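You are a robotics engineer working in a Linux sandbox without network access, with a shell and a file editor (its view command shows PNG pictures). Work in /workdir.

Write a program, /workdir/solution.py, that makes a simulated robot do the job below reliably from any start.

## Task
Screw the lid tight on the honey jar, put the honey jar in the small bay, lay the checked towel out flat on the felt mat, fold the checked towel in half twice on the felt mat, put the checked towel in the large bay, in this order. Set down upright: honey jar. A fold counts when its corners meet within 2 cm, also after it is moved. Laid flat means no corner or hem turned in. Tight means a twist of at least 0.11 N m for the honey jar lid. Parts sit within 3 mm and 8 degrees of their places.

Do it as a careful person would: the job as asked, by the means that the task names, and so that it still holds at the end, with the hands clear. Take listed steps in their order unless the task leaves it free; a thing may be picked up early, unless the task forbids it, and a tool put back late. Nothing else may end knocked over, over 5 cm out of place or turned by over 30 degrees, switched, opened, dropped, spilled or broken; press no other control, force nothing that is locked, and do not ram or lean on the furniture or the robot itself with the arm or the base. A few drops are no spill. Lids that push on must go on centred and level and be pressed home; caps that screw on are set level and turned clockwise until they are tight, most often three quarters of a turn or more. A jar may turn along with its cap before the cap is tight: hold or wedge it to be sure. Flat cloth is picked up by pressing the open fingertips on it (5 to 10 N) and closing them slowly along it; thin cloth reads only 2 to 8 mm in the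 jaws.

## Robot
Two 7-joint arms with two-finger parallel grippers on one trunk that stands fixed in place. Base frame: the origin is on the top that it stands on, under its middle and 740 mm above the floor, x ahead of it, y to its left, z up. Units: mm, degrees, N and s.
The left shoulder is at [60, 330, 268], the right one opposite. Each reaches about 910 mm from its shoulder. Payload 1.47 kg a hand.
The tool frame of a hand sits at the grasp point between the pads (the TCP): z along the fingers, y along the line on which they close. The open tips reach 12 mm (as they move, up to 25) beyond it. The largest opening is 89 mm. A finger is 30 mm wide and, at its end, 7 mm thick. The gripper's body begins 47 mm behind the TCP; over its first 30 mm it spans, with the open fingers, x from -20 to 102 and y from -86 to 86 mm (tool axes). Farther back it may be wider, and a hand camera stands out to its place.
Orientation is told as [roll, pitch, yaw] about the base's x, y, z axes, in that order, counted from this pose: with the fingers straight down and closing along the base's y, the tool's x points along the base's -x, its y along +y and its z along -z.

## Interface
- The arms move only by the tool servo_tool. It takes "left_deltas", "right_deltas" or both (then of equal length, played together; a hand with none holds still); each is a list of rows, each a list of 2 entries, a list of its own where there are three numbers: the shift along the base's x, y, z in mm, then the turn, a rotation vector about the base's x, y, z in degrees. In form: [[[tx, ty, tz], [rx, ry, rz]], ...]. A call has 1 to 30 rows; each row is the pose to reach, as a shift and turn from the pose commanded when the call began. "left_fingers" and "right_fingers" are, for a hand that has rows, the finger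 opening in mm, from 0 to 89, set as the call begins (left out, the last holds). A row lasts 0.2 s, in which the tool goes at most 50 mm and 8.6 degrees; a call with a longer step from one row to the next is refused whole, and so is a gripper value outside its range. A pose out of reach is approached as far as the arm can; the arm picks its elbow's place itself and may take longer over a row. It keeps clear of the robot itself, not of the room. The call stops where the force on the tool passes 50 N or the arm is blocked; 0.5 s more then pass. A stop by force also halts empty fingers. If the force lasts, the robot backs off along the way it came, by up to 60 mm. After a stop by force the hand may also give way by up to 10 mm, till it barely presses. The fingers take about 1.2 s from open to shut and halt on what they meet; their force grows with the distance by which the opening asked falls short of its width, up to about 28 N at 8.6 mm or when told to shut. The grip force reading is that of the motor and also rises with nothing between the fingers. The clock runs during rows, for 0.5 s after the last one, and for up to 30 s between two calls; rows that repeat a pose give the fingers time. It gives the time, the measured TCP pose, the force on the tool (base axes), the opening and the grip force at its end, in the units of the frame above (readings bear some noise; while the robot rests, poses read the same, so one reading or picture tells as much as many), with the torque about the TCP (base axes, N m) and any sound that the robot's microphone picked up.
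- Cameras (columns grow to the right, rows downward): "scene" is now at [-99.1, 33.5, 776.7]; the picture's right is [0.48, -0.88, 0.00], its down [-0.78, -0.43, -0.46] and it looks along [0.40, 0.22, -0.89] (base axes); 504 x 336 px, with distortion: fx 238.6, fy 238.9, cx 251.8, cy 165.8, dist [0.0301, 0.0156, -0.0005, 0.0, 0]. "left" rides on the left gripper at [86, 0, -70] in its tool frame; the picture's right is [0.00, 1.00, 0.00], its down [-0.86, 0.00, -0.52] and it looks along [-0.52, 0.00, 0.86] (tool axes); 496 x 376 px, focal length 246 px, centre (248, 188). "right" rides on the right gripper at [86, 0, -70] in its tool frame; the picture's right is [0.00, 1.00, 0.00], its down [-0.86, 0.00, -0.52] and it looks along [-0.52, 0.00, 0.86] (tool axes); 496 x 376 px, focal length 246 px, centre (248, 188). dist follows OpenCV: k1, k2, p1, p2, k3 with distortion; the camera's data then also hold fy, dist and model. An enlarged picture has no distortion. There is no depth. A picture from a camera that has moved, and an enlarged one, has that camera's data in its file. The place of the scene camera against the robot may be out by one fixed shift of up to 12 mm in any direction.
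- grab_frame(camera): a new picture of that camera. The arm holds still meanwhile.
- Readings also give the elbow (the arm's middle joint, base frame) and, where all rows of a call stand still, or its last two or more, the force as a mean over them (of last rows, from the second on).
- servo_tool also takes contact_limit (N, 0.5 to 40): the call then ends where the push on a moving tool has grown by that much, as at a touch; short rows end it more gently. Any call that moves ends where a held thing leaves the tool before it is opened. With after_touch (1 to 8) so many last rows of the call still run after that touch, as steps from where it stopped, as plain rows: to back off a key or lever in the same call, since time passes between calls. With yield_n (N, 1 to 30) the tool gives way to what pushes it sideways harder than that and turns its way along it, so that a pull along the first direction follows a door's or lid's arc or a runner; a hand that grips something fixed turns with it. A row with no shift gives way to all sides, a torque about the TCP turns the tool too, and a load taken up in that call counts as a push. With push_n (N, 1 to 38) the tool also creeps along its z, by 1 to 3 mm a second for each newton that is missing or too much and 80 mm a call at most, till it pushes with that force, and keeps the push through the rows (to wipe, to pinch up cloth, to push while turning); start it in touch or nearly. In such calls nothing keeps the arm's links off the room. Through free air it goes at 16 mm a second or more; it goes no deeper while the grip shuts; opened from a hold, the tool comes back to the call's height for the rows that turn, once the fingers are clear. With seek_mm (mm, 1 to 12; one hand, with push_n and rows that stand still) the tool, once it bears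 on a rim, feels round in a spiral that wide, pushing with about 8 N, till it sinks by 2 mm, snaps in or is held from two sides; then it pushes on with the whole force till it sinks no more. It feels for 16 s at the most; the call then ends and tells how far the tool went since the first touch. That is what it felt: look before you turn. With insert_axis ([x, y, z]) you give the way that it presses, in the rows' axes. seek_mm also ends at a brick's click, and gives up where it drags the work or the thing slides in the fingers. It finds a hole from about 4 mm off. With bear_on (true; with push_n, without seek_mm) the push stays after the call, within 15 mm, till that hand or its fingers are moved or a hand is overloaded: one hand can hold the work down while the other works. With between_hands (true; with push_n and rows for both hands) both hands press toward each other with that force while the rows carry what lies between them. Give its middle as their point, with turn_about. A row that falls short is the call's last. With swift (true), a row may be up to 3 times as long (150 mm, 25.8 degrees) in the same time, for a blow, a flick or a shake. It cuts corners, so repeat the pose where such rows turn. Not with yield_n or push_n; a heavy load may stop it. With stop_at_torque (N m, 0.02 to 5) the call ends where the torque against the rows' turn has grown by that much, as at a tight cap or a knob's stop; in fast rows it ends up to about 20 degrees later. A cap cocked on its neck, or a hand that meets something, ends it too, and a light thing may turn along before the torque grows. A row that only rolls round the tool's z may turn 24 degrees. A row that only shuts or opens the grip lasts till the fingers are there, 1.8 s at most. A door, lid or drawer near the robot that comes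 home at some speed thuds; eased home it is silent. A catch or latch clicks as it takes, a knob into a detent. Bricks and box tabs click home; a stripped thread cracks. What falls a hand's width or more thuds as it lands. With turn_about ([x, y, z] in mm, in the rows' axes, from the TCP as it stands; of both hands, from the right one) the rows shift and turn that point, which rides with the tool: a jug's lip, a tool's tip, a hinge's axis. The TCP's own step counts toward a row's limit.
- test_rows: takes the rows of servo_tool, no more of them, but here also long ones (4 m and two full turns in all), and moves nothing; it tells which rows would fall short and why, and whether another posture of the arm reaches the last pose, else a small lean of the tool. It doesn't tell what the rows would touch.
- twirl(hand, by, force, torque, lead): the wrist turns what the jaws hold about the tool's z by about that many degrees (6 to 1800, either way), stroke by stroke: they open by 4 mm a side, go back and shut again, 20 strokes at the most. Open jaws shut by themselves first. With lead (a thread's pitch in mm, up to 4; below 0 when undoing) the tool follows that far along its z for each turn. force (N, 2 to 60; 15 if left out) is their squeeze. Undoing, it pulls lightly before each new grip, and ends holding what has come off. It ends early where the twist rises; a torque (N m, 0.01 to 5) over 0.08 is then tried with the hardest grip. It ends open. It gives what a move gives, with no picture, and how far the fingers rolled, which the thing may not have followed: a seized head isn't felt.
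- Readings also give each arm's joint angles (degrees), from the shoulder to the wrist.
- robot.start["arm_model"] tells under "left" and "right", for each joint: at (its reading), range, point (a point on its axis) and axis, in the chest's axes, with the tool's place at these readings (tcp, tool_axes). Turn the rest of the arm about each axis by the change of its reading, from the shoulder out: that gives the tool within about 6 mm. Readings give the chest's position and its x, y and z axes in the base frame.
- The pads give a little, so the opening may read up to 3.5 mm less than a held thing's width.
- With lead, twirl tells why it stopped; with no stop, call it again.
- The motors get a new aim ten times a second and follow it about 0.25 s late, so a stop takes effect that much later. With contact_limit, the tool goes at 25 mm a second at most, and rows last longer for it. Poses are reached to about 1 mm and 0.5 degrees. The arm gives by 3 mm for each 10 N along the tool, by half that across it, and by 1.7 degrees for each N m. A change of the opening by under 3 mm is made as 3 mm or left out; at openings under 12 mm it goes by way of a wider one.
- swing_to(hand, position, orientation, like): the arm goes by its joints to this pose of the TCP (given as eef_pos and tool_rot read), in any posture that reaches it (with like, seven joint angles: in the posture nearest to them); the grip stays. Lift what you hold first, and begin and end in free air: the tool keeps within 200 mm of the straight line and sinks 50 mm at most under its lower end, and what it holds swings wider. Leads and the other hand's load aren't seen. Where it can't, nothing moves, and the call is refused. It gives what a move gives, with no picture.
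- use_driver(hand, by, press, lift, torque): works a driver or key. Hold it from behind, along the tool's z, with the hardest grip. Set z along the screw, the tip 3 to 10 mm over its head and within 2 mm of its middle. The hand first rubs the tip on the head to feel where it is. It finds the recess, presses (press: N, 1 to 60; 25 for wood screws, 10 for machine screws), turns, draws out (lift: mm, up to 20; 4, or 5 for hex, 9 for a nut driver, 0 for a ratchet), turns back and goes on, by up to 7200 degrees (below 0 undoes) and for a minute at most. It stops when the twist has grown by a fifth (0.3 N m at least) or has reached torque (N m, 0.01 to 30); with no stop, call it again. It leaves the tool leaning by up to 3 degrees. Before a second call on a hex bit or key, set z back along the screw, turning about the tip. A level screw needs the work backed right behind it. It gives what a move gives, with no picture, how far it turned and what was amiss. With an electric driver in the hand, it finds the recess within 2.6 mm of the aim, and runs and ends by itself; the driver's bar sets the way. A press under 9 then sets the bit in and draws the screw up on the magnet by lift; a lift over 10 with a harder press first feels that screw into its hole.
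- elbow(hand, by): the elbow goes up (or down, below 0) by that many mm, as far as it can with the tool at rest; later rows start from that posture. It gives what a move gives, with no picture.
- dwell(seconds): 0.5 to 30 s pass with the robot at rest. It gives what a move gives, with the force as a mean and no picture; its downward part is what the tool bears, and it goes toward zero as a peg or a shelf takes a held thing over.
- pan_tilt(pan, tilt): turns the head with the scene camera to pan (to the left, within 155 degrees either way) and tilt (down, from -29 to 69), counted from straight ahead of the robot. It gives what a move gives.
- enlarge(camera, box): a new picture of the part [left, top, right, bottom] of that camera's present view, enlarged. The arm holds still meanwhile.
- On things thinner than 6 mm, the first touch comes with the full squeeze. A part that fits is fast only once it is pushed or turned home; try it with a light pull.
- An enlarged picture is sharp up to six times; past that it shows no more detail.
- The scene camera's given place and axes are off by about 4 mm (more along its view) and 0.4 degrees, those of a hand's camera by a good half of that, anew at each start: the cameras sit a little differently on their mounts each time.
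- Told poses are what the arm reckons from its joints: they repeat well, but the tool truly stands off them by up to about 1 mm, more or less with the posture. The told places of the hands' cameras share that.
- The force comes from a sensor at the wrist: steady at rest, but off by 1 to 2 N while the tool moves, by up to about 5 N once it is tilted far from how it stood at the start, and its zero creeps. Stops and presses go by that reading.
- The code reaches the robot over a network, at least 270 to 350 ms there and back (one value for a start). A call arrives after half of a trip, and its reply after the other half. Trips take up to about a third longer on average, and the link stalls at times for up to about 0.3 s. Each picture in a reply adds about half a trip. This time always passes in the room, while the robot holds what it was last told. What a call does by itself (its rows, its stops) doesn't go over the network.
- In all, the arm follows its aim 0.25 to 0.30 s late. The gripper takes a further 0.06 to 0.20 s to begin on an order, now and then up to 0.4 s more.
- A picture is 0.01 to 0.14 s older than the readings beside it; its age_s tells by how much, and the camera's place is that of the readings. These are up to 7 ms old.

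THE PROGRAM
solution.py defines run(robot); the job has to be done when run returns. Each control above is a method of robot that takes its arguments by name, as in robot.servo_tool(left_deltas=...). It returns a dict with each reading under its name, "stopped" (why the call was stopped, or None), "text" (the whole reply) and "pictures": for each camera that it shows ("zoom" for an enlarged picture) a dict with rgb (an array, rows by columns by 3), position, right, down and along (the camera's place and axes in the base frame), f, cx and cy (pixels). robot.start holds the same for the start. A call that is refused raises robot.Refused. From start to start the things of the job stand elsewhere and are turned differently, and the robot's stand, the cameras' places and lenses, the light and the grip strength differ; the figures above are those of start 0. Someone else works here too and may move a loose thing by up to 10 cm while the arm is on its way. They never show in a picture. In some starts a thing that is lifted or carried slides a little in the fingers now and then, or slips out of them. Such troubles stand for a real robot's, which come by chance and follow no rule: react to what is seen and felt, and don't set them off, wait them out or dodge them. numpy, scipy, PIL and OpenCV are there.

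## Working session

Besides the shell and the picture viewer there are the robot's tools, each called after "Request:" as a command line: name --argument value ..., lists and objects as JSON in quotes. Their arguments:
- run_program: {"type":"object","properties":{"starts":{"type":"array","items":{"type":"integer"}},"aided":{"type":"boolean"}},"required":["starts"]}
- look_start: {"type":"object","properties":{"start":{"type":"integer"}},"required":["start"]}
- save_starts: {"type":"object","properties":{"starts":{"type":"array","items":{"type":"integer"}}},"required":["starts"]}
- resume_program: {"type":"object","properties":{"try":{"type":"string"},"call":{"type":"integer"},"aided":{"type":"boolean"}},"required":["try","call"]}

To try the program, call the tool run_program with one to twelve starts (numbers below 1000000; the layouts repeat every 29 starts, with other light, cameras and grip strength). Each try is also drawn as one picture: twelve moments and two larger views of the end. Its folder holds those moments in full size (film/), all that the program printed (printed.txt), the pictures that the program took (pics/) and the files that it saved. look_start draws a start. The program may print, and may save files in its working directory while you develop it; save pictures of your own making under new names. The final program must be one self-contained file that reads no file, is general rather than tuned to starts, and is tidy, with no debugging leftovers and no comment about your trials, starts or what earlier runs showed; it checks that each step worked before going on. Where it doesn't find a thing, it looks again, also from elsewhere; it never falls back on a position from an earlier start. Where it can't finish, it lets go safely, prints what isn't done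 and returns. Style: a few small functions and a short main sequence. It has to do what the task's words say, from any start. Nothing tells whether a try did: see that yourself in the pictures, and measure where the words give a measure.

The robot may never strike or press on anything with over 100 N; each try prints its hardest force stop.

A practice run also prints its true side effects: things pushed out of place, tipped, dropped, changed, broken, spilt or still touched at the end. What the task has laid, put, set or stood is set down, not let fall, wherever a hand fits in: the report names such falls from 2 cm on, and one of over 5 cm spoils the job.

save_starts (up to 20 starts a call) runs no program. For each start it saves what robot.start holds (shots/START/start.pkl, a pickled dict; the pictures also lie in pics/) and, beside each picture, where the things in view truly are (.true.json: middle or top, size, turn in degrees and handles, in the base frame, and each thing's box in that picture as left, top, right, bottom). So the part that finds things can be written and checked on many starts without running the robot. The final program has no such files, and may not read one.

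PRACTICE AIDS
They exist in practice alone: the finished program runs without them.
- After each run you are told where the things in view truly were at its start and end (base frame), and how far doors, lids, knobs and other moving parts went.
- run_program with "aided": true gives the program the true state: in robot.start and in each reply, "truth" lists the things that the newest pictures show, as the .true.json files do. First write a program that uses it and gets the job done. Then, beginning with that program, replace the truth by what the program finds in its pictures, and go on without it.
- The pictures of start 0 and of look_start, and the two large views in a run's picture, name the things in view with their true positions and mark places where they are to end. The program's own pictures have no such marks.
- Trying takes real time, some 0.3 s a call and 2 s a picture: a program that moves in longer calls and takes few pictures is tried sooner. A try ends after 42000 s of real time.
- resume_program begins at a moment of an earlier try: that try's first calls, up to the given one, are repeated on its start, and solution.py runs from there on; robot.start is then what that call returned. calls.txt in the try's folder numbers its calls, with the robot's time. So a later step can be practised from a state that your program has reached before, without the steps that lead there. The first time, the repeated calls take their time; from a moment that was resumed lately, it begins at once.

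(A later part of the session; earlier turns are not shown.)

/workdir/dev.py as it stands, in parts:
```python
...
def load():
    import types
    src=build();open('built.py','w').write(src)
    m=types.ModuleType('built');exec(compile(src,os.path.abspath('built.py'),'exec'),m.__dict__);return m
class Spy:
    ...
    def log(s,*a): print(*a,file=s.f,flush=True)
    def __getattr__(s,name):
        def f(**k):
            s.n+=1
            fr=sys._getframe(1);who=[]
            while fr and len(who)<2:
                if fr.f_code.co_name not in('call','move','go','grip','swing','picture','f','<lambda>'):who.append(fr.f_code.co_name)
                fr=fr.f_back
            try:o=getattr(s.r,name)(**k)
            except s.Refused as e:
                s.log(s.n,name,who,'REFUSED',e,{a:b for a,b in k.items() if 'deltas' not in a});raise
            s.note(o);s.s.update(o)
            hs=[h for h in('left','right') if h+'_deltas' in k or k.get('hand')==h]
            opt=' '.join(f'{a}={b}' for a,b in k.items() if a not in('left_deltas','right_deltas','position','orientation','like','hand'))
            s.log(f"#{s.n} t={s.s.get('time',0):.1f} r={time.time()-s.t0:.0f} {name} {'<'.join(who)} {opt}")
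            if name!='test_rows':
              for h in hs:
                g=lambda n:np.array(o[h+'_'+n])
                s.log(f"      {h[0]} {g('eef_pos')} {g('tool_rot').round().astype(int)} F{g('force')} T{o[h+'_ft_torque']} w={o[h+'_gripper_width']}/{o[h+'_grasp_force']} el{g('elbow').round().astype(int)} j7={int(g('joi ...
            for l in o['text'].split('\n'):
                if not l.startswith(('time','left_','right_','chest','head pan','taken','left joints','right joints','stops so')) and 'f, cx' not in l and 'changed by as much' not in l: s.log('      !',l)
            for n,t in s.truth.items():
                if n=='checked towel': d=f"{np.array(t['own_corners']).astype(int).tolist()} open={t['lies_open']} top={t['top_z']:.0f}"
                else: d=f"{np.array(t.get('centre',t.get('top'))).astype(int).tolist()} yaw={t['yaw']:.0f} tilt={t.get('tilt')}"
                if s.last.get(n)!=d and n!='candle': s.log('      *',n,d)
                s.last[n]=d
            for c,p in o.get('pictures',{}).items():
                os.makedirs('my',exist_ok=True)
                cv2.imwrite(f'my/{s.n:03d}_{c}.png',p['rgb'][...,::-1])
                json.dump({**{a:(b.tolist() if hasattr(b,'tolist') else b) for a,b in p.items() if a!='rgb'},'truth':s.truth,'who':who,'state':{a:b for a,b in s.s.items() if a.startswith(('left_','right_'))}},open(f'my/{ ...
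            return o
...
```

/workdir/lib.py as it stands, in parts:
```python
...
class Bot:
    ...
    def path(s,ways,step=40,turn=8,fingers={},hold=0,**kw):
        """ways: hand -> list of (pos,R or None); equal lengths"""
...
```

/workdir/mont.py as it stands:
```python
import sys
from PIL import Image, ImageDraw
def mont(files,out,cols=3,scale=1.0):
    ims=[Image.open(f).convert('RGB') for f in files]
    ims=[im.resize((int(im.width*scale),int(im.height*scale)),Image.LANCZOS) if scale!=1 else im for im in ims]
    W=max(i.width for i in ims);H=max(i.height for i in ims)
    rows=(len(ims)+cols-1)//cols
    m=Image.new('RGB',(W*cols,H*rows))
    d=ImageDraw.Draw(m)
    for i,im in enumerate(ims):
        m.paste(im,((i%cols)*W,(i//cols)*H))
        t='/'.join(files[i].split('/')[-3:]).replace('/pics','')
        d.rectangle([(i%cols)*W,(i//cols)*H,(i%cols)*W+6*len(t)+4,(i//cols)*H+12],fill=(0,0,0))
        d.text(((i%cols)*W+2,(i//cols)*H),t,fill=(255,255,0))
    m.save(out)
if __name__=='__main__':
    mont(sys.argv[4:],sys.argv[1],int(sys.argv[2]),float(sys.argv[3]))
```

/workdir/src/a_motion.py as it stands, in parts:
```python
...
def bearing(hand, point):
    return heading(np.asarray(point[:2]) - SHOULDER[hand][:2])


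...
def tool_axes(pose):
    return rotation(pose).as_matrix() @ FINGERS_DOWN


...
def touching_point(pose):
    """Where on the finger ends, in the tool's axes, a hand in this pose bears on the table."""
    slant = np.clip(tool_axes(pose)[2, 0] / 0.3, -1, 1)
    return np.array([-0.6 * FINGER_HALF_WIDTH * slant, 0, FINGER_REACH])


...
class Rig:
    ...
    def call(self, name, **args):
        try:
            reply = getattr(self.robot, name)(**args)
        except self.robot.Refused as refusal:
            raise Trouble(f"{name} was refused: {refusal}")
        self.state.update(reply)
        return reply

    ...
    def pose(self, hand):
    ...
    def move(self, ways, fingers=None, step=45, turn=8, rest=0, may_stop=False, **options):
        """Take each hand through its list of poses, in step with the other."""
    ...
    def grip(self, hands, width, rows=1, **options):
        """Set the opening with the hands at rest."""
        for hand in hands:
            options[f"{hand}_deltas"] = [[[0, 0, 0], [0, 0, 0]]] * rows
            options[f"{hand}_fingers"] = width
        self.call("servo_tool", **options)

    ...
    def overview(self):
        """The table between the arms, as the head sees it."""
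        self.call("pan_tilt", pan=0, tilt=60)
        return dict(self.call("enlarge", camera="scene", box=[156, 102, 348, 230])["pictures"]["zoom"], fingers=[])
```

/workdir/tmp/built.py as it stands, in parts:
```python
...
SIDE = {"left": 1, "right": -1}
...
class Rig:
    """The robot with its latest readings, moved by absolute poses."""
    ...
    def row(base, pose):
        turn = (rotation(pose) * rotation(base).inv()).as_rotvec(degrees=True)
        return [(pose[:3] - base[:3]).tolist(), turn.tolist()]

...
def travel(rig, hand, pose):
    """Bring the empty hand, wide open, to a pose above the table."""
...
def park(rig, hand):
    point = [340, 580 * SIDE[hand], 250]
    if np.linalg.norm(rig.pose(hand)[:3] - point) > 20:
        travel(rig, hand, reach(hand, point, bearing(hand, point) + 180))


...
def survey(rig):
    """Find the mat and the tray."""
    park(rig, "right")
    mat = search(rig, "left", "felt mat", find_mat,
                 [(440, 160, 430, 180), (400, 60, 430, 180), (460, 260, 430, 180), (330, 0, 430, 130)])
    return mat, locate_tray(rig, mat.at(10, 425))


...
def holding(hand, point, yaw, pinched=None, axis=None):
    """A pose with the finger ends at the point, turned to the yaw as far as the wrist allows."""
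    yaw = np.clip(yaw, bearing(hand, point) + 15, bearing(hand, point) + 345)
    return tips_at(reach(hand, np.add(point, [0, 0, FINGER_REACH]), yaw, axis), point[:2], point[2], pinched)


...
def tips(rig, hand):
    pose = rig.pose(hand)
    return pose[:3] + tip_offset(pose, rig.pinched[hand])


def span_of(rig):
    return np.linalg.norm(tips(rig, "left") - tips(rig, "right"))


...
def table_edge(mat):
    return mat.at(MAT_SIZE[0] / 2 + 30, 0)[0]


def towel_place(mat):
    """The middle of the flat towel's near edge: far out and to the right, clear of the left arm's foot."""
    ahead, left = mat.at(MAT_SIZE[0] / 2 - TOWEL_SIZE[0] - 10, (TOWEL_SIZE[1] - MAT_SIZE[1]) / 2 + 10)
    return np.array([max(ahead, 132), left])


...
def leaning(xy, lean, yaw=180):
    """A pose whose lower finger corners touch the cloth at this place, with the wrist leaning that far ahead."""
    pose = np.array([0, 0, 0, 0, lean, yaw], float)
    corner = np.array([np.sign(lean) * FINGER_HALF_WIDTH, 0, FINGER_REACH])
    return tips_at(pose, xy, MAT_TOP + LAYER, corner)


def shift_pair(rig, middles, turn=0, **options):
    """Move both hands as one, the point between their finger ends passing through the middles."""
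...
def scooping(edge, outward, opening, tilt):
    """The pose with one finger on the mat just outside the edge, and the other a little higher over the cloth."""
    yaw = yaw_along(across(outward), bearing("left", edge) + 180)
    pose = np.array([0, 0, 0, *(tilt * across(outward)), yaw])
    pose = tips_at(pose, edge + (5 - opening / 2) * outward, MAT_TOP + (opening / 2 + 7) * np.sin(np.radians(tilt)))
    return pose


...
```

```bash
cd /workdir; cat src/f_towel.py src/g_main.py
```

```text
# ---------------------------------------------------------------- spreading the towel

DIAGONAL_SPAN, LONG_EDGE_SPAN = 455, 350


def table_edge(mat):
    return mat.at(MAT_SIZE[0] / 2 + 30, 0)[0]


def towel_place(mat):
    """The middle of the flat towel's near edge: far out and to the right, clear of the left arm's foot."""
    ahead, left = mat.at(MAT_SIZE[0] / 2 - TOWEL_SIZE[0] - 10, (TOWEL_SIZE[1] - MAT_SIZE[1]) / 2 + 10)
    return np.array([max(ahead, 132), left])


def take_heap(rig, mat, tray):
    """Pinch the towel where it juts out most, and tell with which hand."""
    outline = see_towel(rig, mat, tray)
    middle = outline.mean(0)
    hand = "left" if middle[1] > -60 else "right"
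    park(rig, OTHER[hand])
    handy = np.array([radius(hand, point) > 250 and point[0] < table_edge(mat) - 15 for point in outline])
    point = outline[np.argmax(np.linalg.norm(outline - middle, axis=1) * handy)]
    pinch_tip(rig, hand, tray, point, unit(point - middle), across(direction(bearing(hand, point))))
    return hand


def take_tail(rig, hand, tray):
    """Let the towel hang from one hand, draw it out along the table, and pinch its tail with the other."""
    side, top = SIDE[hand], np.array([LANE, -150 * SIDE[hand], 560])
    turn = bearing(hand, top) + 180 + 45 * side - rig.pose(hand)[5]
    carry(rig, {hand: [[LANE, tips(rig, hand)[1] * 0.5, 330], top]}, turn, rest=4)
    carry(rig, {hand: [[LANE, 230 * side, 270], [LANE, 490 * side, 150]]})
    pinch_tip(rig, OTHER[hand], tray, np.array([LANE, 70.0 * side]), -side * LEFTWARD, LEFTWARD)


def hold_diagonal(rig, mat, tray):
    """End with two opposite corners in the hands: the tail of a freely hanging cloth is a corner."""
    hand = take_heap(rig, mat, tray)
    for _ in range(6):
        take_tail(rig, hand, tray)
        if span_of(rig) > 330 and hang_between(rig, [LANE + 40, 0, 320], DIAGONAL_SPAN + 15) > DIAGONAL_SPAN:
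            return
        if tips(rig, OTHER[hand])[2] < 100:
            carry_edge(rig, [[LANE + 40, 0, 320]], span_of(rig) - 12)
        release(rig, [hand])
        park(rig, hand)
        hand = OTHER[hand]
    raise Trouble("the towel did not come untangled")


def hold_long_edge(rig, mat, tray):
    """Lay the towel down by its diagonal, so that both other corners show, and swap to the upper one."""
    span, line = span_of(rig), table_edge(mat) - 250
    carry_edge(rig, [[line + 300, 0, 320], [line + 300, 0, 130]], span)
    carry_edge(rig, [[line, 0, 80]], span, step=30)
    picture = rig.overview()
    outline = find_towel(picture, tray, (line + 150, 0), 180)
    if outline is None:
        raise Trouble("the towel's flaps were not seen")
    hand, tip = upper_flap(picture, outline)
    drop_end(rig, hand)
    pinch_tip(rig, hand, tray, tip, np.array([1, 0.4 * SIDE[hand]]), unit(tip - tips(rig, OTHER[hand])[:2]))


def lay_outward(rig, mat):
    """Draw the towel, held by a long edge, out over the table until that edge hangs over the far side."""
    near, y = towel_place(mat)
    span = hang_between(rig, [LANE, y, 310], TOWEL_SIZE[1] - 10) - 4
    if span < LONG_EDGE_SPAN:
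        raise Trouble("the hands do not hold a long edge")
    carry_edge(rig, [[215, y, 300]], span, rest=2)
    carry_edge(rig, [[345, y, 180], [table_edge(mat) + 45, y, 40]], span, step=30)
    release(rig, HANDS)


def see_near_corners(rig, mat, tray):
    """The corners of the towel's near edge, and whether both lie out flat."""
    corners, missing = {}, []
    for hand in HANDS:
        near, toward = [table_edge(mat) - 215, towel_place(mat)[1] + SIDE[hand] * TOWEL_SIZE[1] / 2], SIDE[hand] * LEFTWARD - AHEAD
        corners[hand], gap = corner_of(see_tip(rig, hand, tray, np.array(near), toward), toward)
        missing.append(gap)
    print("near", corners, missing)
    return corners, max(missing) < 8 and abs(np.linalg.norm(corners["left"] - corners["right"]) - TOWEL_SIZE[1]) < 25


def draw_in(rig, mat, corners):
    """Press on the near corners and slide the towel in over the table's edge, which combs out the far ones."""
    ways = {}
    for hand in HANDS:
        inset = PAD_INSET * (AHEAD - SIDE[hand] * LEFTWARD)
        start = corners[hand] + inset
        end = towel_place(mat) + SIDE[hand] * (TOWEL_SIZE[1] / 2 + 2) * LEFTWARD + inset
        yaw = bearing(hand, end) + 180
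        low = holding(hand, [*start, MAT_TOP + LAYER], yaw, np.array([0, 0, FINGER_REACH]))
        press(rig, hand, low, 0, 5)
        ways[hand] = [holding(hand, [*xy, MAT_TOP], yaw, np.array([0, 0, FINGER_REACH])) for xy in np.linspace(start, end, 5)[1:]]
    rig.move(ways, step=12, push_n=5)
    rise(rig, HANDS, 45)


def flat_corners(outline):
    """The towel's corners by (far or near, left or right), and whether it lies flat."""
    found = {(ahead, left): corner_of(outline, np.array([ahead, left])) for ahead in (1, -1) for left in (1, -1)}
    share = cv2.contourArea(np.float32(outline)) / np.prod(TOWEL_SIZE)
    print("flat", round(share, 3), found)
    return {key: corner for key, (corner, _) in found.items()}, share > 0.95 and max(gap for _, gap in found.values()) < 10


def spread(rig, mat, tray):
    """Lay the towel out flat on the mat, and tell where its corners are."""
    hold_diagonal(rig, mat, tray)
    hold_long_edge(rig, mat, tray)
    for _ in range(4):
        lay_outward(rig, mat)
        edge, smooth = see_near_corners(rig, mat, tray)
        ahead = -1
        if smooth:
            draw_in(rig, mat, edge)
            corners, flat = flat_corners(see_towel(rig, mat, tray))
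            if flat:
                return corners
            edge, ahead = {hand: corners[1, SIDE[hand]] for hand in HANDS}, 1
        for hand in HANDS:
            pinch_tip(rig, hand, tray, edge[hand], np.array([0.6 * ahead, SIDE[hand]]), LEFTWARD)
    raise Trouble("the towel does not lie flat")


# ---------------------------------------------------------------- folding and stowing it

def side_middle(rig, hand, tray, near, outward, height, yaw):
    """The middle of the towel's side that faces outward, and that side's direction."""
    outline = find_towel(look(rig, hand, near, height, yaw), tray, near, 1.3 * height + 40)
    if outline is None:
        raise Trouble("the towel was not where it had been")
    ends = [corner_of(outline, 0.6 * outward + way * across(outward))[0] for way in (1, -1)]
    along = unit(ends[0] - ends[1])
    middle = outline[(np.abs((outline - sum(ends) / 2) @ along) < 25) & ((outline - sum(ends) / 2) @ outward > -45)]
    if not len(middle):
        raise Trouble("the towel's side is not straight")
    print("side", ends)
    return sum(ends) / 2 + across(along) * np.median((middle - sum(ends) / 2) @ across(along)), along, outline


def check_size(rig, mat, tray, size, name):
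    outline = see_towel(rig, mat, tray)
    box = Box(outline)
    print(name, box.centre, box.size, cv2.contourArea(np.float32(outline)) / box.size.prod())
    if not box.measures(size, 45):
        raise Trouble(f"the {name} fold is not even")
    return box


def fold_lengthwise(rig, mat, tray, corners):
    """Lift the towel by the middles of its short sides, so that the halves hang together, and lay it down again."""
    for hand in HANDS:
        outward, yaw = SIDE[hand] * LEFTWARD, 180 + 90 * SIDE[hand]
        middle = (corners[1, SIDE[hand]] + corners[-1, SIDE[hand]]) / 2
        middle, along, _ = side_middle(rig, hand, tray, middle, outward, 160, yaw)
        spot = middle - PAD_INSET * outward + VARIANT.get("stagger", 0) / 2 * AHEAD
        if not pinch(rig, hand, pinching(hand, spot, along, yaw)):
            raise Trouble("the towel's side could not be pinched")
    x, y, _ = (tips(rig, "left") + tips(rig, "right")) / 2
    span = hang_between(rig, [x, y, 180], span_of(rig) + 8) - 3
    edge = table_edge(mat)
    carry_edge(rig, [[edge + 45, y, 180], [edge + 45, y, 50]], span)
    carry_edge(rig, [[edge - 120, y, 30], [edge - 185, y, MAT_TOP + 5]], span, step=25)
    release(rig, HANDS, 30)
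    return check_size(rig, mat, tray, (TOWEL_SIZE[0] / 2, TOWEL_SIZE[1]), "first")


def leaning(xy, lean, yaw=180):
    """A pose whose lower finger corners touch the cloth at this place, with the wrist leaning that far ahead."""
    pose = np.array([0, 0, 0, 0, lean, yaw], float)
    corner = np.array([np.sign(lean) * FINGER_HALF_WIDTH, 0, FINGER_REACH])
    return tips_at(pose, xy, MAT_TOP + LAYER, corner)


def shift_pair(rig, middles, turn=0, **options):
    """Move both hands as one, the point between their finger ends passing through the middles."""
    centre = (tips(rig, "left") + tips(rig, "right")) / 2
    ways = {hand: [] for hand in HANDS}
    for hand in HANDS:
        pose = rig.pose(hand)
        for count, middle in enumerate(middles, 1):
            angle = turn * count / len(middles)
            spin = Rotation.from_euler("z", angle, degrees=True)
            ways[hand].append(np.array([*(middle + spin.apply(pose[:3] - centre)), *spin.apply([*pose[3:5], 0])[:2], pose[5] + angle]))
    rig.move(ways, **options)
    check_pinches(rig)


def fold_across(rig, mat, tray, strip):
    """Lift the strip by its middle and lay it down doubled.

    A pinch takes only the layer that it touches, so the upper hem is first pushed back from the lower one.
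    """
    hem, _, outline = side_middle(rig, "left", tray, strip.at(strip.size[0] / 2 - 20, 0), AHEAD, 230, 180)
    lean = 17
    if VARIANT.get("peel"):
        press(rig, "left", leaning(hem - 18 * AHEAD, lean), PINCH_OPENING, 4)
        rig.go("left", rig.pose("left") - [VARIANT["peel"], 0, 0, 0, 0, 0], step=5, push_n=4)
        rise(rig, ["left"], 45)
        hem, _, outline = side_middle(rig, "left", tray, hem - 20 * AHEAD, AHEAD, 230, 180)
    crease = np.array([outline[np.abs(outline[:, 1] - hem[1]) < 25, 0].min(), hem[1]])
    if not pinch(rig, "left", leaning(hem - 5 * AHEAD, lean)):
        raise Trouble("the strip's hem could not be pinched")
    low = leaning(crease + 4 * AHEAD, -lean)
    travel(rig, "right", low + [-60, -120, 120, 0, 0, 0])
    rig.go("right", low + [-25, 0, 75, 0, 0, 0], fingers=PINCH_OPENING)
    if not pinch(rig, "right", low):
        raise Trouble("the strip's crease could not be pinched")
    x, y, _ = (tips(rig, "left") + tips(rig, "right")) / 2
    shift_pair(rig, [[x, y, 245]], step=30)
    rig.call("grab_frame", camera="scene")
    edge = table_edge(mat)
    if VARIANT.get("comb"):
        y = min(y, 110)
        shift_pair(rig, np.linspace([x, y, 245], [edge + 45, y, 245], 5)[1:], 90)
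        shift_pair(rig, [[edge + 45, y, 60], [edge - 190, y, 35], [edge - 255, y, MAT_TOP + 8]], step=25)
    else:
        shift_pair(rig, [[x, y + 70, 235]], rest=2)
        shift_pair(rig, [[x, y - 60, 140], [x, y - 170, 40], [x, y - 200, MAT_TOP + 8]], step=25)
    release(rig, HANDS, 30)
    rig.go("right", rig.pose("right") + [-30, -120, 70, 0, 0, 0])
    return check_size(rig, mat, tray, np.divide(TOWEL_SIZE, 2), "second")


def scooping(edge, outward, opening, tilt):
    """The pose with one finger on the mat just outside the edge, and the other a little higher over the cloth."""
    yaw = yaw_along(across(outward), bearing("left", edge) + 180)
    pose = np.array([0, 0, 0, *(tilt * across(outward)), yaw])
    pose = tips_at(pose, edge + (5 - opening / 2) * outward, MAT_TOP + (opening / 2 + 7) * np.sin(np.radians(tilt)))
    return pose


def stow_towel(rig, tray, packet):
    """Scoop up the folded towel by its open end and lay it in the large bay."""
    outward = packet.axes[0] if VARIANT.get("comb") else packet.axes[1]
    length = packet.size.max()
    yaw = yaw_along(outward, 225)
    for opening, tilt in VARIANT.get("scoops", [(70, 7)]):
        end, along, _ = side_middle(rig, "left", tray, packet.centre + outward * (length / 2 - 20), outward, 160, yaw)
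        if pinch(rig, "left", scooping(end, outward, opening, tilt), opening, layers=3.5):
            break
    else:
        raise Trouble("the folded towel could not be picked up whole")
    carry(rig, {"left": [[*(packet.centre + outward * 40), 110], [*(packet.centre - outward * 40), length + 45]]}, step=25)
    rig.call("grab_frame", camera="scene")
    turn = heading(tray.axes[0]) - heading(outward)
    carry(rig, {"left": [[*tray.at(LARGE_BAY + 60, -80), length + 45], [*tray.at(LARGE_BAY - 110, 0), length + 30]]}, turn, step=30, rest=3)
    carry(rig, {"left": [[*tray.at(LARGE_BAY - 115, 0), length - 35], [*tray.at(LARGE_BAY, 0), 115],
                         [*tray.at(LARGE_BAY + 70, 0), 45], [*tray.at(LARGE_BAY + 85, 0), TRAY_FLOOR + 8]]}, step=20)
    release(rig, ["left"])
    look(rig, "left", tray.at(LARGE_BAY + 60, 0), 260, 180)
# ---------------------------------------------------------------- the job

def let_go(rig):
    """Put down whatever the hands hold, and raise them."""
    for hand in list(rig.taken):
        if holds_jar(rig, hand):
            withdraw(rig, hand)
            start, here = rig.taken[hand], rig.pose(hand)
            rig.go(hand, placed(here, z=165), placed(start, [400, (here[1] + start[1]) / 2], 165), placed(start, z=165))
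            set_down(rig, hand, "jar", start)
    rig.taken.clear()
    for hand in [hand for hand in rig.pinched if rig.width(hand) < 0.7]:
        release(rig, [hand])
        park(rig, hand)
    if len(rig.pinched) == 2:
        carry_edge(rig, [[LANE, 60, 300], [LANE, 60, 60]], max(span_of(rig) - 40, 130))
    for hand in rig.pinched if len(rig.pinched) == 1 else []:
        park(rig, OTHER[hand])
        carry(rig, {hand: [[*tips(rig, hand)[:2], 330], [LANE, 60, 450], [LANE, 60, 60]]})
    if rig.pinched:
        release(rig, list(rig.pinched))
    for hand in HANDS:
        open_up(rig, hand)


def keep_trying(rig, tries, step, *args):
    """Do a step; after trouble let go and begin it anew."""
    for left in reversed(range(tries)):
        try:
            return step(rig, *args)
        except Trouble as trouble:
            print(f"{step.__name__}: {trouble}")
            let_go(rig)
            if not left:
                raise


def fold_and_stow(rig, mat, tray):
    strip = fold_lengthwise(rig, mat, tray, spread(rig, mat, tray))
    stow_towel(rig, tray, fold_across(rig, mat, tray, strip))
```

```bash
cd /workdir; ls runs | tail -30; ls runs/017_start22 2>/dev/null | head; cat shots/0/pics/*.true.json 2>/dev/null | head -100; ls shots/0 shots/0/pics; cat tmp/lg.sh; cat tmp/fake.py; cat tmp/exp1.py; nproc; free -g
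```

```text
014_start5
014_start6
014_start7
014_start8
014_start9
015_start0
015_start1
015_start16
015_start2
015_start22
015_start3
015_start4
015_start5
015_start6
015_start7
015_start8
015_start9
016_start22
017_start0
017_start1
017_start12
017_start13
017_start14
017_start15
017_start17
017_start18
017_start2
017_start4
017_start7
017_start9
{"time_s": 0.0, "things": [{"name": "honey jar", "centre": [308.0, -256.0, 31.0], "size": [52.0, 51.0, 62.0], "yaw": 144.0, "tilt": 0, "foot_top_z": [0.0, 62.0]}, {"name": "honey jar lid", "centre": [220.0, -149.0, 6.0], "size": [49.0, 49.0, 12.0], "yaw": -164.0, "tilt": 0, "foot_top_z": [0.0, 12.0]}, {"name": "small bay", "top": [427.0, 635.0, 6.0], "size": [232.0, 84.0], "yaw": 90.0}, {"name": "checked towel", "centre": [311.0, 246.0, 26.0], "corners": [[279.0, 342.0, 39.0], [180.0, 213.0, 10.0], [338.0, 117.0, 19.0], [415.0, 323.0, 17.0]], "top_z": 84.0, "own_corners": [[180.0, 213.0, 10.0], [265.0, 282.0, 4.0], [422.0, 248.0, 7.0], [371.0, 202.0, 22.0]], "lies_open": 0.28, "box": [2, 0, 194, 143]}, {"name": "felt mat", "top": [265.0, 210.0, 3.0], "size": [550.0, 410.0], "yaw": 90.0}, {"name": "gift tray", "centre": [275.0, 635.0, 20.0], "size": [244.0, 400.0, 40.0], "yaw": -90.0, "tilt": 0, "foot_top_z": [0.0, 40.0], "box": [317, 0, 496, 173]}]}{"time_s": 0.0, "things": [{"name": "honey jar", "centre": [308.0, -256.0, 31.0], "size": [52.0, 51.0, 62.0], "yaw": 144.0, "tilt": 0, "foot_top_z": [0.0, 62.0]}, {"name": "honey jar lid", "centre": [220.0, -149.0, 6.0], "size": [49.0, 49.0, 12.0], "yaw": -164.0, "tilt": 0, "foot_top_z": [0.0, 12.0]}, {"name": "small bay", "top": [427.0, 635.0, 6.0], "size": [232.0, 84.0], "yaw": 90.0}, {"name": "checked towel", "centre": [311.0, 246.0, 26.0], "corners": [[279.0, 342.0, 39.0], [180.0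, 213.0, 10.0], [338.0, 117.0, 19.0], [415.0, 323.0, 17.0]], "top_z": 84.0, "own_corners": [[180.0, 213.0, 10.0], [265.0, 282.0, 4.0], [422.0, 248.0, 7.0], [371.0, 202.0, 22.0]], "lies_open": 0.28, "box": [397, 0, 496, 41]}, {"name": "felt mat", "top": [265.0, 210.0, 3.0], "size": [550.0, 410.0], "yaw": 90.0}, {"name": "gift tray", "centre": [275.0, 635.0, 20.0], "size": [244.0, 400.0, 40.0], "yaw": -90.0, "tilt": 0, "foot_top_z": [0.0, 40.0]}]}{"time_s": 0.0, "things": [{"name": "honey jar", "centre": [308.0, -256.0, 31.0], "size": [52.0, 51.0, 62.0], "yaw": 144.0, "tilt": 0, "foot_top_z": [0.0, 62.0], "box": [381, 203, 408, 224]}, {"name": "honey jar lid", "centre": [220.0, -149.0, 6.0], "size": [49.0, 49.0, 12.0], "yaw": -164.0, "tilt": 0, "foot_top_z": [0.0, 12.0], "box": [341, 215, 358, 231]}, {"name": "small bay", "top": [427.0, 635.0, 6.0], "size": [232.0, 84.0], "yaw": 90.0}, {"name": "checked towel", "centre": [311.0, 246.0, 26.0], "corners": [[279.0, 342.0, 39.0], [180.0, 213.0, 10.0], [338.0, 117.0, 19.0], [415.0, 323.0, 17.0]], "top_z": 84.0, "own_corners": [[180.0, 213.0, 10.0], [265.0, 282.0, 4.0], [422.0, 248.0, 7.0], [371.0, 202.0, 22.0]], "lies_open": 0.28, "box": [228, 121, 291, 182]}, {"name": "felt mat", "top": [265.0, 210.0, 3.0], "size": [550.0, 410.0], "yaw": 90.0}, {"name": "gift tray", "centre": [275.0, 635.0, 20.0], "size": [244.0, 400.0, 40.0], "yaw": -90.0, "tilt": 0, "foot_top_z": [0.0, 40.0], "box": [110, 69, 219, 148]}]}shots/0:
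pics
start.pkl

shots/0/pics:
000_left.json
000_left.png
000_left.true.json
000_right.json
000_right.png
000_right.true.json
000_scene.json
000_scene.png
000_scene.true.json
#!/bin/bash
# lg.sh run start from to : compact log
awk -v a=$3 -v b=$4 '/^#/{n=substr($1,2)+0} n>=a&&n<=b' /workdir/runs/$1_start$2/log.txt | grep -v "bay\|felt mat\|gift tray\|candle" | sed -E 's/ el\[[^]]*\]//; s/ T\[[^]]*\]//; s/ r=[0-9]+//; s/servo_tool //; s/checked towel //; s/; the commanded.*//; s/_fingers//g; s/, /,/g' | tr -s ' ' | tr '\n' ' ' | sed 's/#/\n#/g'; echo
# dry run with a kinematic stand-in, to catch plain coding errors
import sys,os,pickle;sys.path.insert(0,'/workdir');os.chdir('/workdir/tmp')
import dev,numpy as np,vis,glob
from scipy.spatial.transform import Rotation as R
M=dev.load()
class B(M.Box):
    def __init__(s,c,size): s.centre=np.array(c,float);s.size=np.array(size,float);s.axes=np.eye(2)
class Fake:
    class Refused(Exception):pass
    def __init__(s):
        s.start=pickle.load(open('/workdir/shots/0/start.pkl','rb'));s.s={k:v for k,v in s.start.items() if k.startswith(('left','right'))};s.t=0;s.w=50;s.tq=0;s.n=0
    def setp(s,h,p,r):
        s.s[h+'_eef_pos']=list(p);s.s[h+'_tool_rot']=list(r.as_euler('xyz',degrees=True))
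    def out(s): s.n+=1;return {**s.s,'stopped':None,'text':'','time':s.t}
    def servo_tool(s,**k):
        for h in M.HANDS:
            rows=k.get(h+'_deltas')
            if not rows: continue
            assert len(rows)<=30
            P=np.array([[0,0,0]]+[r[0] for r in rows]);Q=R.from_rotvec([[0,0,0]]+[r[1] for r in rows],degrees=True)
            assert np.linalg.norm(np.diff(P,axis=0),axis=1).max()<=50
            d=np.degrees((Q[1:]*Q[:-1].inv()).magnitude()).max();assert d<=8.6 or 'push_n' in k,d
            s.setp(h,np.add(s.s[h+'_eef_pos'],rows[-1][0]),Q[-1]*R.from_euler('xyz',s.s[h+'_tool_rot'],degrees=True))
            j=list(s.s[h+'_joint angles']);j[6]+=M.SIDE[h]*sum((Q[i+1]*Q[i].inv()).as_rotvec(degrees=True)[2] for i in range(len(rows)));s.s[h+'_joint angles']=j
            if h+'_fingers' in k: s.s[h+'_gripper_width']=k[h+'_fingers'] or s.w
            if 'push_n' in k: s.s[h+'_force']=[0,0,-2.2]
            if 'stop_at_torque' in k: s.s[h+'_ft_torque']=[0,0,.2]
        s.t+=len(k.get('left_deltas') or k['right_deltas'])*.2+.9
        return s.out()
    def swing_to(s,hand,position,orientation,like):
        s.setp(hand,position,R.from_euler('xyz',orientation,degrees=True));s.s[hand+'_joint angles']=like;s.t+=3.5;return s.out()
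    def grab_frame(s,camera): return {'pictures':{camera:None}}
import warnings;warnings.simplefilter('ignore')
f=Fake();rig=M.Rig(f);mat=B((265,110),(410,550));tray=B((275,535),(400,244))
M.find_mat=lambda p:mat;M.find_tray=lambda p:tray
M.find_lid=lambda p,near,half,levels=(12,):np.array([200.,-200,levels[0]]) if half>200 else np.array([*near[:2],levels[0]],float)
M.find_honey=lambda p,near,lid:np.array(near[:2],float)
M.find_jar=lambda p,near,half,lid=None:np.array([230.,-300]) if half>200 else np.array(near[:2],float)
def rect(c,a,b): 
    k=np.array([[a,b],[a,-b],[-a,-b],[-a,b],[a,b]])/2+c;return np.vstack([np.linspace(k[i],k[i+1],200)[:-1] for i in range(4)])
S={'o':rect([310,70],300,450)}
M.find_towel=lambda p,tray,near,half:S['o']
M.Rig.picture=lambda s,h:None;M.Rig.overview=lambda s:None
M.upper_flap=lambda p,o:('right',np.array([480.,-90]))
def see_tip(rig,hand,tray,near,toward):
    M.look(rig,hand,near,220);return rect(near-np.where(toward>=0,1,-1)*[100,100],200,200)
M.see_tip=see_tip
if __name__=='__main__':
  for comb in(0,1):
    M.VARIANT.update(comb=comb,peel=20);f.w=50;f.t=0;f.s['right_force']=[0,0,0];f.s['right_ft_torque']=[0,0,0];S['o']=rect([310,70],300,450)
    mat,tray=M.survey(rig);jar=M.close_jar(rig,mat);tray=M.stow_jar(rig,tray,jar);print(f.t,f.n);f.w=6
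    corners=M.spread(rig,mat,tray);print(f.t)
    cs=M.check_size
    M.check_size=lambda *a:(S.update(o=rect([385,70],150,450)),cs(*a))[1]
    strip=M.fold_lengthwise(rig,mat,tray,corners)
    M.check_size=lambda *a:(S.update(o=rect([350,70],225,150) if comb else rect([385,0],150,225)),cs(*a))[1]
    M.stow_towel(rig,tray,M.fold_across(rig,mat,tray,strip));print(f.t,f.n);M.check_size=cs;M.let_go(rig)
# experiment on the nearly flat towel
import numpy as np
def boxes(M,spy):
    def box(c,size):
        c=np.array(c[:2]);return M.Box([c+np.array(size)/2*[a,b] for a in(1,-1) for b in(1,-1)])
    return box([315,260],M.MAT_SIZE),box([325,685],M.TRAY_SIZE)
def tools(M,rig,mat,tray):
    class T:pass
    def locate(hand,near,toward):
        for attempt in range(4):
            out=M.direction(M.bearing(hand,near));spot=near+out*max(25,290-M.radius(hand,near))
            o=M.find_towel(M.look(rig,hand,spot,210),tray,near,170)
            tip,sides=M.tip_of(o,toward)
            if np.linalg.norm(tip-near)<60:M.print('tip',tip,sides);return tip,sides
            near=tip
    def pinch(hand,xy,closing,about,opening,layers=1,force=7):
        yaw=M.yaw_along(M.across(closing),about)
        low=M.holding(hand,[*xy,M.MAT_TOP+1.5*layers],yaw);rig.pinched[hand]=M.touching_point(low)
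        if abs(rig.pose(hand)[5]-yaw)>50 or np.linalg.norm(rig.pose(hand)[:2]-xy)>150:M.withdraw(rig,hand);rig.swing(hand,M.placed(low,z=130))
        rig.go(hand,M.placed(low,z=low[2]+40),fingers=opening);rig.go(hand,low,step=20)
        rig.grip([hand],opening,rows=3,push_n=force);rig.grip([hand],0,rows=2,push_n=force)
        rig.grip([hand],0,rows=2)
        rig.go(hand,M.placed(rig.pose(hand),z=low[2]+8),may_stop=True)
        return rig.width(hand)>0.7
    def pinch_corner(hand,near,toward,along,about,opening,layers=1):
        for k in range(3):
            tip,sides=locate(hand,near,toward)
            edge,other=sorted(sides,key=lambda s:-abs(s@along));n=M.across(edge);n=n*np.sign(n@other)
            if pinch(hand,tip+edge*(opening/2+9)+n*12,edge,about,opening,layers):return tip
            rig.grip([hand],opening);opening+=8;near=tip
        raise M.Trouble('no pinch')
    def unpinch(openings,out,force=4):
        z=[[[0,0,0],[0,0,0]]]
        rig.call('servo_tool',push_n=force,**{f'{h}_deltas':z*3 for h in openings})
        rig.call('servo_tool',push_n=force,**{f'{h}_deltas':z*4 for h in openings},**{f'{h}_fingers':w for h,w in openings.items()})
        rig.move({h:[rig.pose(h)+np.array([*(out*w/2),0,0,0,0])] for h,w in openings.items()},step=5,push_n=force)
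        rig.move({h:[M.placed(rig.pose(h),z=rig.pose(h)[2]+40)] for h in openings},step=20)
    def drag(ways,force=4):
        for h,(a,b) in ways.items():
            low=M.holding(h,[*a,90],M.bearing(h,b)+180);rig.pinched[h]=M.touching_point(low)
            M.withdraw(rig,h);rig.swing(h,M.placed(low,z=130))
            low=M.reach(h,[*a,30],low[5]);rig.pinched[h]=M.touching_point(low);low=M.tips_at(low,a,M.MAT_TOP+1.5)
            rig.go(h,M.placed(low,z=low[2]+40),fingers=0);rig.go(h,low,step=20)
        rig.grip(list(ways),0,rows=3,push_n=force)
        rig.move({h:[M.tips_at(M.reach(h,[*b,30],rig.pose(h)[5]),b,M.tips(rig,h)[2],rig.pinched[h])] for h,(a,b) in ways.items()},step=10,push_n=force)
        rig.move({h:[M.placed(rig.pose(h),z=rig.pose(h)[2]+40)] for h in ways},step=20)
    def see():
        M.park(rig,'right');o=M.see_towel(rig,'left',mat,tray)
        c={(a,b):M.tip_of(o,np.array([a,b]))[0] for a in(1,-1) for b in(1,-1)};M.print('corners',c);return c
    for f in(locate,pinch,pinch_corner,unpinch,drag,see):setattr(T,f.__name__,staticmethod(f))
    return T
def go(M,rig,spy):
    mat,tray=boxes(M,spy);T=tools(M,rig,mat,tray);X,Y=np.eye(2);H=M.HANDS
    op={'left':40,'right':28};about={'left':270,'right':90}
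    for h,near in(('left',[473,486]),('right',[529,34])):T.pinch_corner(h,np.array(near,float),X+M.SIDE[h]*Y,X,about[h],op[h])
    ridge={h:Y for h in H};mid=225
    def edge(ms,span,**k):M.carry(rig,{h:[np.add(m,[0,M.SIDE[h]*span/2,0]) for m in ms] for h in H},ridge,**k)
    edge([[400,mid,150],[330,mid,300]],410);span=M.stretch(rig,440);rig.picture('scene')
    edge([[215,mid,290]],span-3,rest=2)
    edge([[330,mid,180],[492,mid,30]],span-3,step=25);rig.picture('scene');rig.picture('left')
    edge([[494,mid,4.5]],span-3,step=10);rig.picture('left')
    T.unpinch(op,X);c=T.see()
    T.drag({h:(c[-1,M.SIDE[h]]+[12,-12*M.SIDE[h]],np.array([205.,mid+M.SIDE[h]*213])) for h in H});c=T.see()
    # drape fold
    for h in H:T.pinch_corner(h,c[1,M.SIDE[h]],X+M.SIDE[h]*Y,X,about[h],op[h])
    edge([[420,mid,150],[400,mid,300]],415);span=M.stretch(rig,440)-3
    edge([[590,mid,300],[590,mid,80]],span);edge([[265,mid,50]],span,step=25);edge([[345,mid,100]],span,step=20)
    rig.picture('scene');P=[rig.picture(h) for h in H]
    cs=np.array(spy.truth['checked towel']['own_corners']);low=cs[np.argsort(cs[:,2])[:2]];low=low[np.argsort(-low[:,1])]
    for h,p,t in zip(H,P,low):
        o=M.find_towel(p,tray,t,100);M.print('trailing',t,None if o is None else M.tip_of(o,X+M.SIDE[h]*Y))
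    goal={h:t[:2]+[-op[h]-9,-12*M.SIDE[h]] for h,t in zip(H,low)}
    M.carry(rig,{h:[[goal[h][0]-35,goal[h][1],78],[*goal[h],30],[*goal[h],6]] for h in H},step=15);rig.picture('left')
    T.unpinch(op,X,3);c=T.see()
    # two-layer pinches
    T.pinch_corner('left',c[1,-1],X-Y,Y,180,40,2);M.carry(rig,{'left':[M.tips(rig,'left')+[0,0,25]]});rig.picture('scene')
    M.carry(rig,{'left':[M.tips(rig,'left')*[1,1,0]+[0,0,6]]});T.unpinch({'left':40},-Y,3);M.park(rig,'left')
    T.pinch_corner('right',c[-1,-1],-X-Y,Y,180,40,2);M.carry(rig,{'right':[M.tips(rig,'right')+[0,0,25]]});rig.picture('scene')
2
               total        used        free      shared  buff/cache   available
Mem:               3           0           3           0           0           3
Swap:              0           0           0
```

View /workdir/start0/pics/000_scene.png

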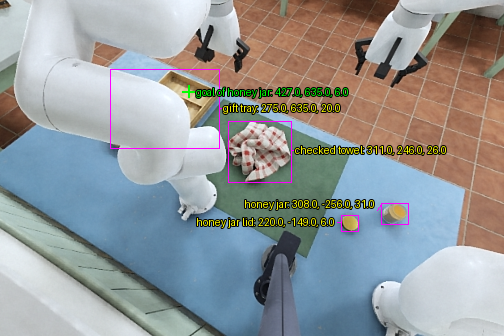

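```bash
cd /workdir/tmp; cat > t10.py <<'E'
import sys;sys.path.insert(0,'/workdir')
import dev,numpy as np
M=dev.load()
def corners(p,op):
    A=M.tool_axes(p)
    for y in(op/2,-op/2):
        print('   ',[ (p[:3]+A@[x,y,24.5]).round(1).tolist() for x in(15,-15)])
    print('    cam',p[:3]+A@[86,0,-70],'wrist',p[:3]+A@[0,0,-200])
for lean in(17,-17):
    p=M.leaning(np.array([455.,70]),lean);print('leaning',lean,p);corners(p,44)
for out in([1,0],[0,1]):
    p=M.scooping(np.array([455.,70]),np.array(out,float),70,7);print('scoop',out,p);corners(p,70)
E
python3 t10.py
```

```text
leaning 17 [447.8  70.   32.3   0.   17.  180. ]
    [[455.0, 48.0, 4.5], [426.3, 48.0, 13.3]]
    [[455.0, 92.0, 4.5], [426.3, 92.0, 13.3]]
    cam [550.5  70.   74.1] wrist [506.3  70.  223.6]
leaning -17 [462.2  70.   32.3   0.  -17.  180. ]
    [[483.7, 48.0, 13.3], [455.0, 48.0, 4.5]]
    [[483.7, 92.0, 13.3], [455.0, 92.0, 4.5]]
    cam [524.   70.  124.4] wrist [403.7  70.  223.6]
scoop [1, 0] [428.   70.   32.4  -0.    7.   90. ]
    [[390.3, 55.0, 12.4], [390.3, 85.0, 12.4]]
    [[459.7, 55.0, 3.9], [459.7, 85.0, 3.9]]
    cam [436.5 -16.  101.9] wrist [452.4  70.  230.9]
scoop [0, 1] [455.   43.   32.4  -7.    0.  180. ]
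    [[470.0, 5.3, 12.4], [440.0, 5.3, 12.4]]
    [[470.0, 74.7, 3.9], [440.0, 74.7, 3.9]]
    cam [541.   51.5 101.9] wrist [455.   67.4 230.9]
```

```bash
cd /workdir; cat > tmp/exp2.py <<'E'
import numpy as np
def go(M,rig,spy):
    mat,tray=M.survey(rig);X,Y=np.eye(2);H=M.HANDS;up=np.array([0,0,100,0,0,0])
    M.check_pinches=lambda r:None
    def attempt(f):
        try:f()
        except M.Trouble as t:M.print('TROUBLE',t)
    near,y=M.towel_place(mat);edge=M.table_edge(mat);M.print(near,y,edge)
    def a():
        hem=np.array([edge-45,y]);crease=hem-[135,0]
        l=M.leaning(hem,17);r=M.leaning(crease,-17)
        M.travel(rig,'left',l+up);rig.grip(['left'],0)
        M.travel(rig,'right',r+[-60,-120,120,0,0,0]+up)
        rig.go('right',r+[-25,0,75,0,0,0]+up,fingers=44);rig.go('right',r+up);rig.grip(['right'],0)
        M.print('err',rig.pose('left')-l-up,rig.pose('right')-r-up)
        rig.pinched={'left':M.touching_point(l),'right':M.touching_point(r)}
        rig.call('grab_frame',camera='scene')
        x,yy,_=(M.tips(rig,'left')+M.tips(rig,'right'))/2
        M.shift_pair(rig,[[x,yy,245]],step=30);M.print('span',M.span_of(rig))
        M.shift_pair(rig,[[x,yy+70,235]]);M.print('span',M.span_of(rig))
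        M.shift_pair(rig,[[x,yy-200,110]]);M.print('span',M.span_of(rig))
        M.shift_pair(rig,[[x,yy,245]]);yy=min(yy,110)
        M.shift_pair(rig,np.linspace([x,yy,245],[edge+45,yy,245],5)[1:],90);M.print('span',M.span_of(rig),M.tips(rig,'left'),M.tips(rig,'right'))
        rig.call('grab_frame',camera='scene')
        M.shift_pair(rig,[[edge+45,yy,100],[edge-255,yy,100]]);M.print('span',M.span_of(rig),M.tips(rig,'left'),M.tips(rig,'right'))
        rig.call('grab_frame',camera='scene')
    attempt(a)
    rig.go('right',rig.pose('right')+[-30,-120,70,0,0,0]);M.park(rig,'right');M.park(rig,'left')
    def b():
        ways={}
        for hand in H:
            inset=12*(X-M.SIDE[hand]*Y)
            start=np.array([edge-215,y+M.SIDE[hand]*225])+inset
            end=M.towel_place(mat)+M.SIDE[hand]*227*Y+inset
            yaw=M.bearing(hand,end)+180
            ways[hand]=[M.holding(hand,[*xy,3],yaw,np.array([0,0,24.5])) for xy in np.linspace(start,end,5)]
            M.travel(rig,hand,ways[hand][0]+up);rig.grip([hand],0)
            base=rig.pose(hand);rows=[rig.row(base,p) for p in ways[hand]]
            M.print(hand,ways[hand][0],ways[hand][-1],rig.call('test_rows',**{hand+'_deltas':rows})['text'][:500])
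        rig.move({h:[p+up for p in ways[h][1:]] for h in H})
        M.print([rig.pose(h)-ways[h][-1]-up for h in H])
    attempt(b)
    def c():
        rig.pinched={h:np.array([0,0,24.5]) for h in H}
        for h in H:M.travel(rig,h,M.holding(h,[edge-250,M.SIDE[h]*235,110],180))
        rig.overview()
    attempt(c)
E
cat > solution.py <<'E'
import sys,os,traceback;sys.path.insert(0,'/workdir');sys.path.insert(0,'/workdir/tmp')
import dev, numpy as np
def run(robot):
    M=dev.load();spy=dev.Spy(robot);rig=M.Rig(spy)
    M.print=lambda *a:(print(*a),spy.log('>>>',*a))
    import exp2;exp2.go(M,rig,spy)
E
```

```text
(no output)
```

Request:
run_program --starts '[22,16,2]' --aided true

```text
start 22: the program ran to its end; ended at 86 s after 40 calls; force stops 0; side effects: none; picture: runs/018_start22/film.png
truly, at the start (base frame, mm): honey jar middle [299.0, -147.0, 31.0], turned -149.0 degrees; honey jar lid middle [187.0, -107.0, 6.0], turned 35.0 degrees; small bay top [477.0, 685.0, 6.0], turned 90.0 degrees; checked towel middle [308.0, 206.0, 26.0], its own corners [[177.0, 171.0, 6.0], [269.0, 247.0, 4.0], [426.0, 249.0, 6.0], [408.0, 105.0, 4.0]], 25% lying open; large bay top [280.0, 685.0, 6.0], turned 90.0 degrees; gift tray middle [325.0, 685.0, 20.0], turned -90.0 degrees
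truly, at the end (base frame, mm): honey jar middle [299.0, -147.0, 31.0], turned -149.0 degrees; honey jar lid middle [187.0, -107.0, 6.0], turned 35.0 degrees; small bay top [477.0, 685.0, 6.0], turned 90.0 degrees; checked towel middle [308.0, 206.0, 26.0], its own corners [[177.0, 171.0, 6.0], [269.0, 247.0, 4.0], [426.0, 249.0, 6.0], [408.0, 105.0, 4.0]], 25% lying open; felt mat top [315.0, 260.0, 3.0], turned 90.0 degrees; large bay top [280.0, 685.0, 6.0], turned 90.0 degrees; candle middle [-85.0, -310.0, 35.0], turned 104.0 degrees; candle middle [-105.0, -240.0, 50.0], turned 70.0 degrees
208.25 218.90000915527344 548.25
err [ 0.2  0.1  0.2 -0.2 -0.   0. ] [-0.5  0.6  1.  -0.1  0.  -0. ]
span 123.34965126986494
span 123.29611377118175
span 123.2765707287867
span 123.01593724535265 [594.  171.6 244.9] [593.3  48.6 244.9]
span 124.37396965591141 [292.9 172.1  99.3] [292.8  47.8 100.5]
left [345.2 431.9  27.5   0.   -0.  213. ] [224.5 436.7  30.1  -6.5  10.1 213. ] every row is in reach
right [345.2   5.9  27.5   0.   -0.  244.4] [220.2   3.9  27.5   0.   -0.  244.4] every row is in reach
[array([-0.3, -0.5,  0.7, -0. , -0.1, -0.1]), array([-0.2,  0.3,  0.1, -0. ,  0.2,  0.1])]

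start 16: the program ran to its end; ended at 81 s after 39 calls; force stops 0; side effects: none; picture: runs/018_start16/film.png
truly, at the start (base frame, mm): honey jar middle [323.0, -274.0, 31.0], turned -44.0 degrees; honey jar lid middle [96.0, -224.0, 6.0], turned -103.0 degrees; small bay top [377.0, 535.0, 6.0], turned 90.0 degrees; checked towel middle [185.0, 184.0, 26.0], its own corners [[104.0, 80.0, 5.0], [138.0, 209.0, 4.0], [267.0, 272.0, 4.0], [229.0, 126.0, 26.0]], 21% lying open; felt mat top [215.0, 110.0, 3.0], turned 90.0 degrees; gift tray middle [225.0, 535.0, 20.0], turned -90.0 degrees
truly, at the end (base frame, mm): honey jar lid middle [96.0, -224.0, 6.0], turned -103.0 degrees; small bay top [377.0, 535.0, 6.0], turned 90.0 degrees; checked towel middle [185.0, 184.0, 26.0], its own corners [[104.0, 80.0, 5.0], [138.0, 209.0, 4.0], [267.0, 272.0, 4.0], [229.0, 126.0, 26.0]], 21% lying open; felt mat top [215.0, 110.0, 3.0], turned 90.0 degrees; large bay top [180.0, 535.0, 6.0], turned 90.0 degrees; gift tray middle [225.0, 535.0, 20.0], turned -90.0 degrees; candle middle [-205.0, -390.0, 50.0], turned 70.0 degrees
132.0 66.79740227673379 452.32927828709006
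err [ 0.2  0.2  0.2  0.1  0.2 -0. ] [-0.4 -0.1  0.7 -0.2  0.1 -0. ]
span 123.54963610182746
span 123.04997991233219
span 124.05217196795728
span 123.68655208687285 [498.3 128.8 244.6] [495.9   5.1 245.7]
span 124.66559821469738 [198.3 129.3  99.8] [197.    4.6  99.8]
left [253.8 278.6  29.8   2.8  10.6 150.2] [155.6 275.2  31.7  16.4  28.6 150.2] every row is in reach
right [ 249.3 -146.2   27.5    0.    -0.   245.2] [ 145.8 -144.3   29.7   -9.1    4.2  245.2] every row is in reach
[array([-0.3,  0.4,  0.6, -0. , -0.1, -0.2]), array([-0.4,  0.2,  0.1, -0.1, -0.3, -0.1])]

start 2: the program ran to its end; ended at 80 s after 39 calls; force stops 0; side effects: none; picture: runs/018_start2/film.png
truly, at the start (base frame, mm): honey jar middle [203.0, -225.0, 31.0], turned -80.0 degrees; honey jar lid middle [373.0, -234.0, 6.0], turned 128.0 degrees; small bay top [427.0, 535.0, 6.0], turned 90.0 degrees; checked towel middle [244.0, 157.0, 24.0], its own corners [[109.0, 134.0, 12.0], [196.0, 207.0, 4.0], [356.0, 174.0, 4.0], [263.0, 82.0, 14.0]], 27% lying open; felt mat top [265.0, 110.0, 3.0], turned 90.0 degrees; gift tray middle [275.0, 535.0, 20.0], turned -90.0 degrees
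truly, at the end (base frame, mm): honey jar middle [203.0, -225.0, 31.0], turned -80.0 degrees; honey jar lid middle [373.0, -234.0, 6.0], turned 128.0 degrees; small bay top [427.0, 535.0, 6.0], turned 90.0 degrees; checked towel middle [244.0, 157.0, 24.0], its own corners [[109.0, 134.0, 12.0], [196.0, 207.0, 4.0], [356.0, 174.0, 4.0], [263.0, 82.0, 14.0]], 27% lying open; felt mat top [265.0, 110.0, 3.0], turned 90.0 degrees; large bay top [230.0, 535.0, 6.0], turned 90.0 degrees; gift tray middle [275.0, 535.0, 20.0], turned -90.0 degrees
165.04998779296875 65.89999389648438 505.04998779296875
err [-0.5 -0.3  0.4 -0.1  0.2  0.1] [ 0.1  0.3 -0.4  0.   0.1  0. ]
span 123.65100222137514
span 123.10565729496136
span 124.36436782776123
span 122.9917960570295 [551.1 127.9 245.2] [549.2   4.9 244.9]
span 122.76584324110269 [250.9 127.8 100.5] [249.7   5.  100. ]
left [302.  278.9  27.5  -0.   -0.  157.2] [187.  276.7  31.6  10.1  24.  157.2] every row is in reach
right [ 302.  -147.1   27.5    0.    -0.   237.1] [ 178.4 -146.9   28.9   -5.     3.3  237.1] every row is in reach
[array([-0.1,  0.3,  0.3,  0. , -0.8, -0.1]), array([-0.6, -0.2, -0.7,  0.1, -0.4,  0.3])]
```

```bash
cd /workdir; ls runs/018_start2/my; python3 mont.py tmp/m.png 3 1 runs/018_start2/my/*scene.png runs/018_start*/my/*zoom.png
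```

```text
003_left.json
003_left.png
005_left.json
005_left.png
012_scene.json
012_scene.png
018_scene.json
018_scene.png
020_scene.json
020_scene.png
039_zoom.json
039_zoom.png
```

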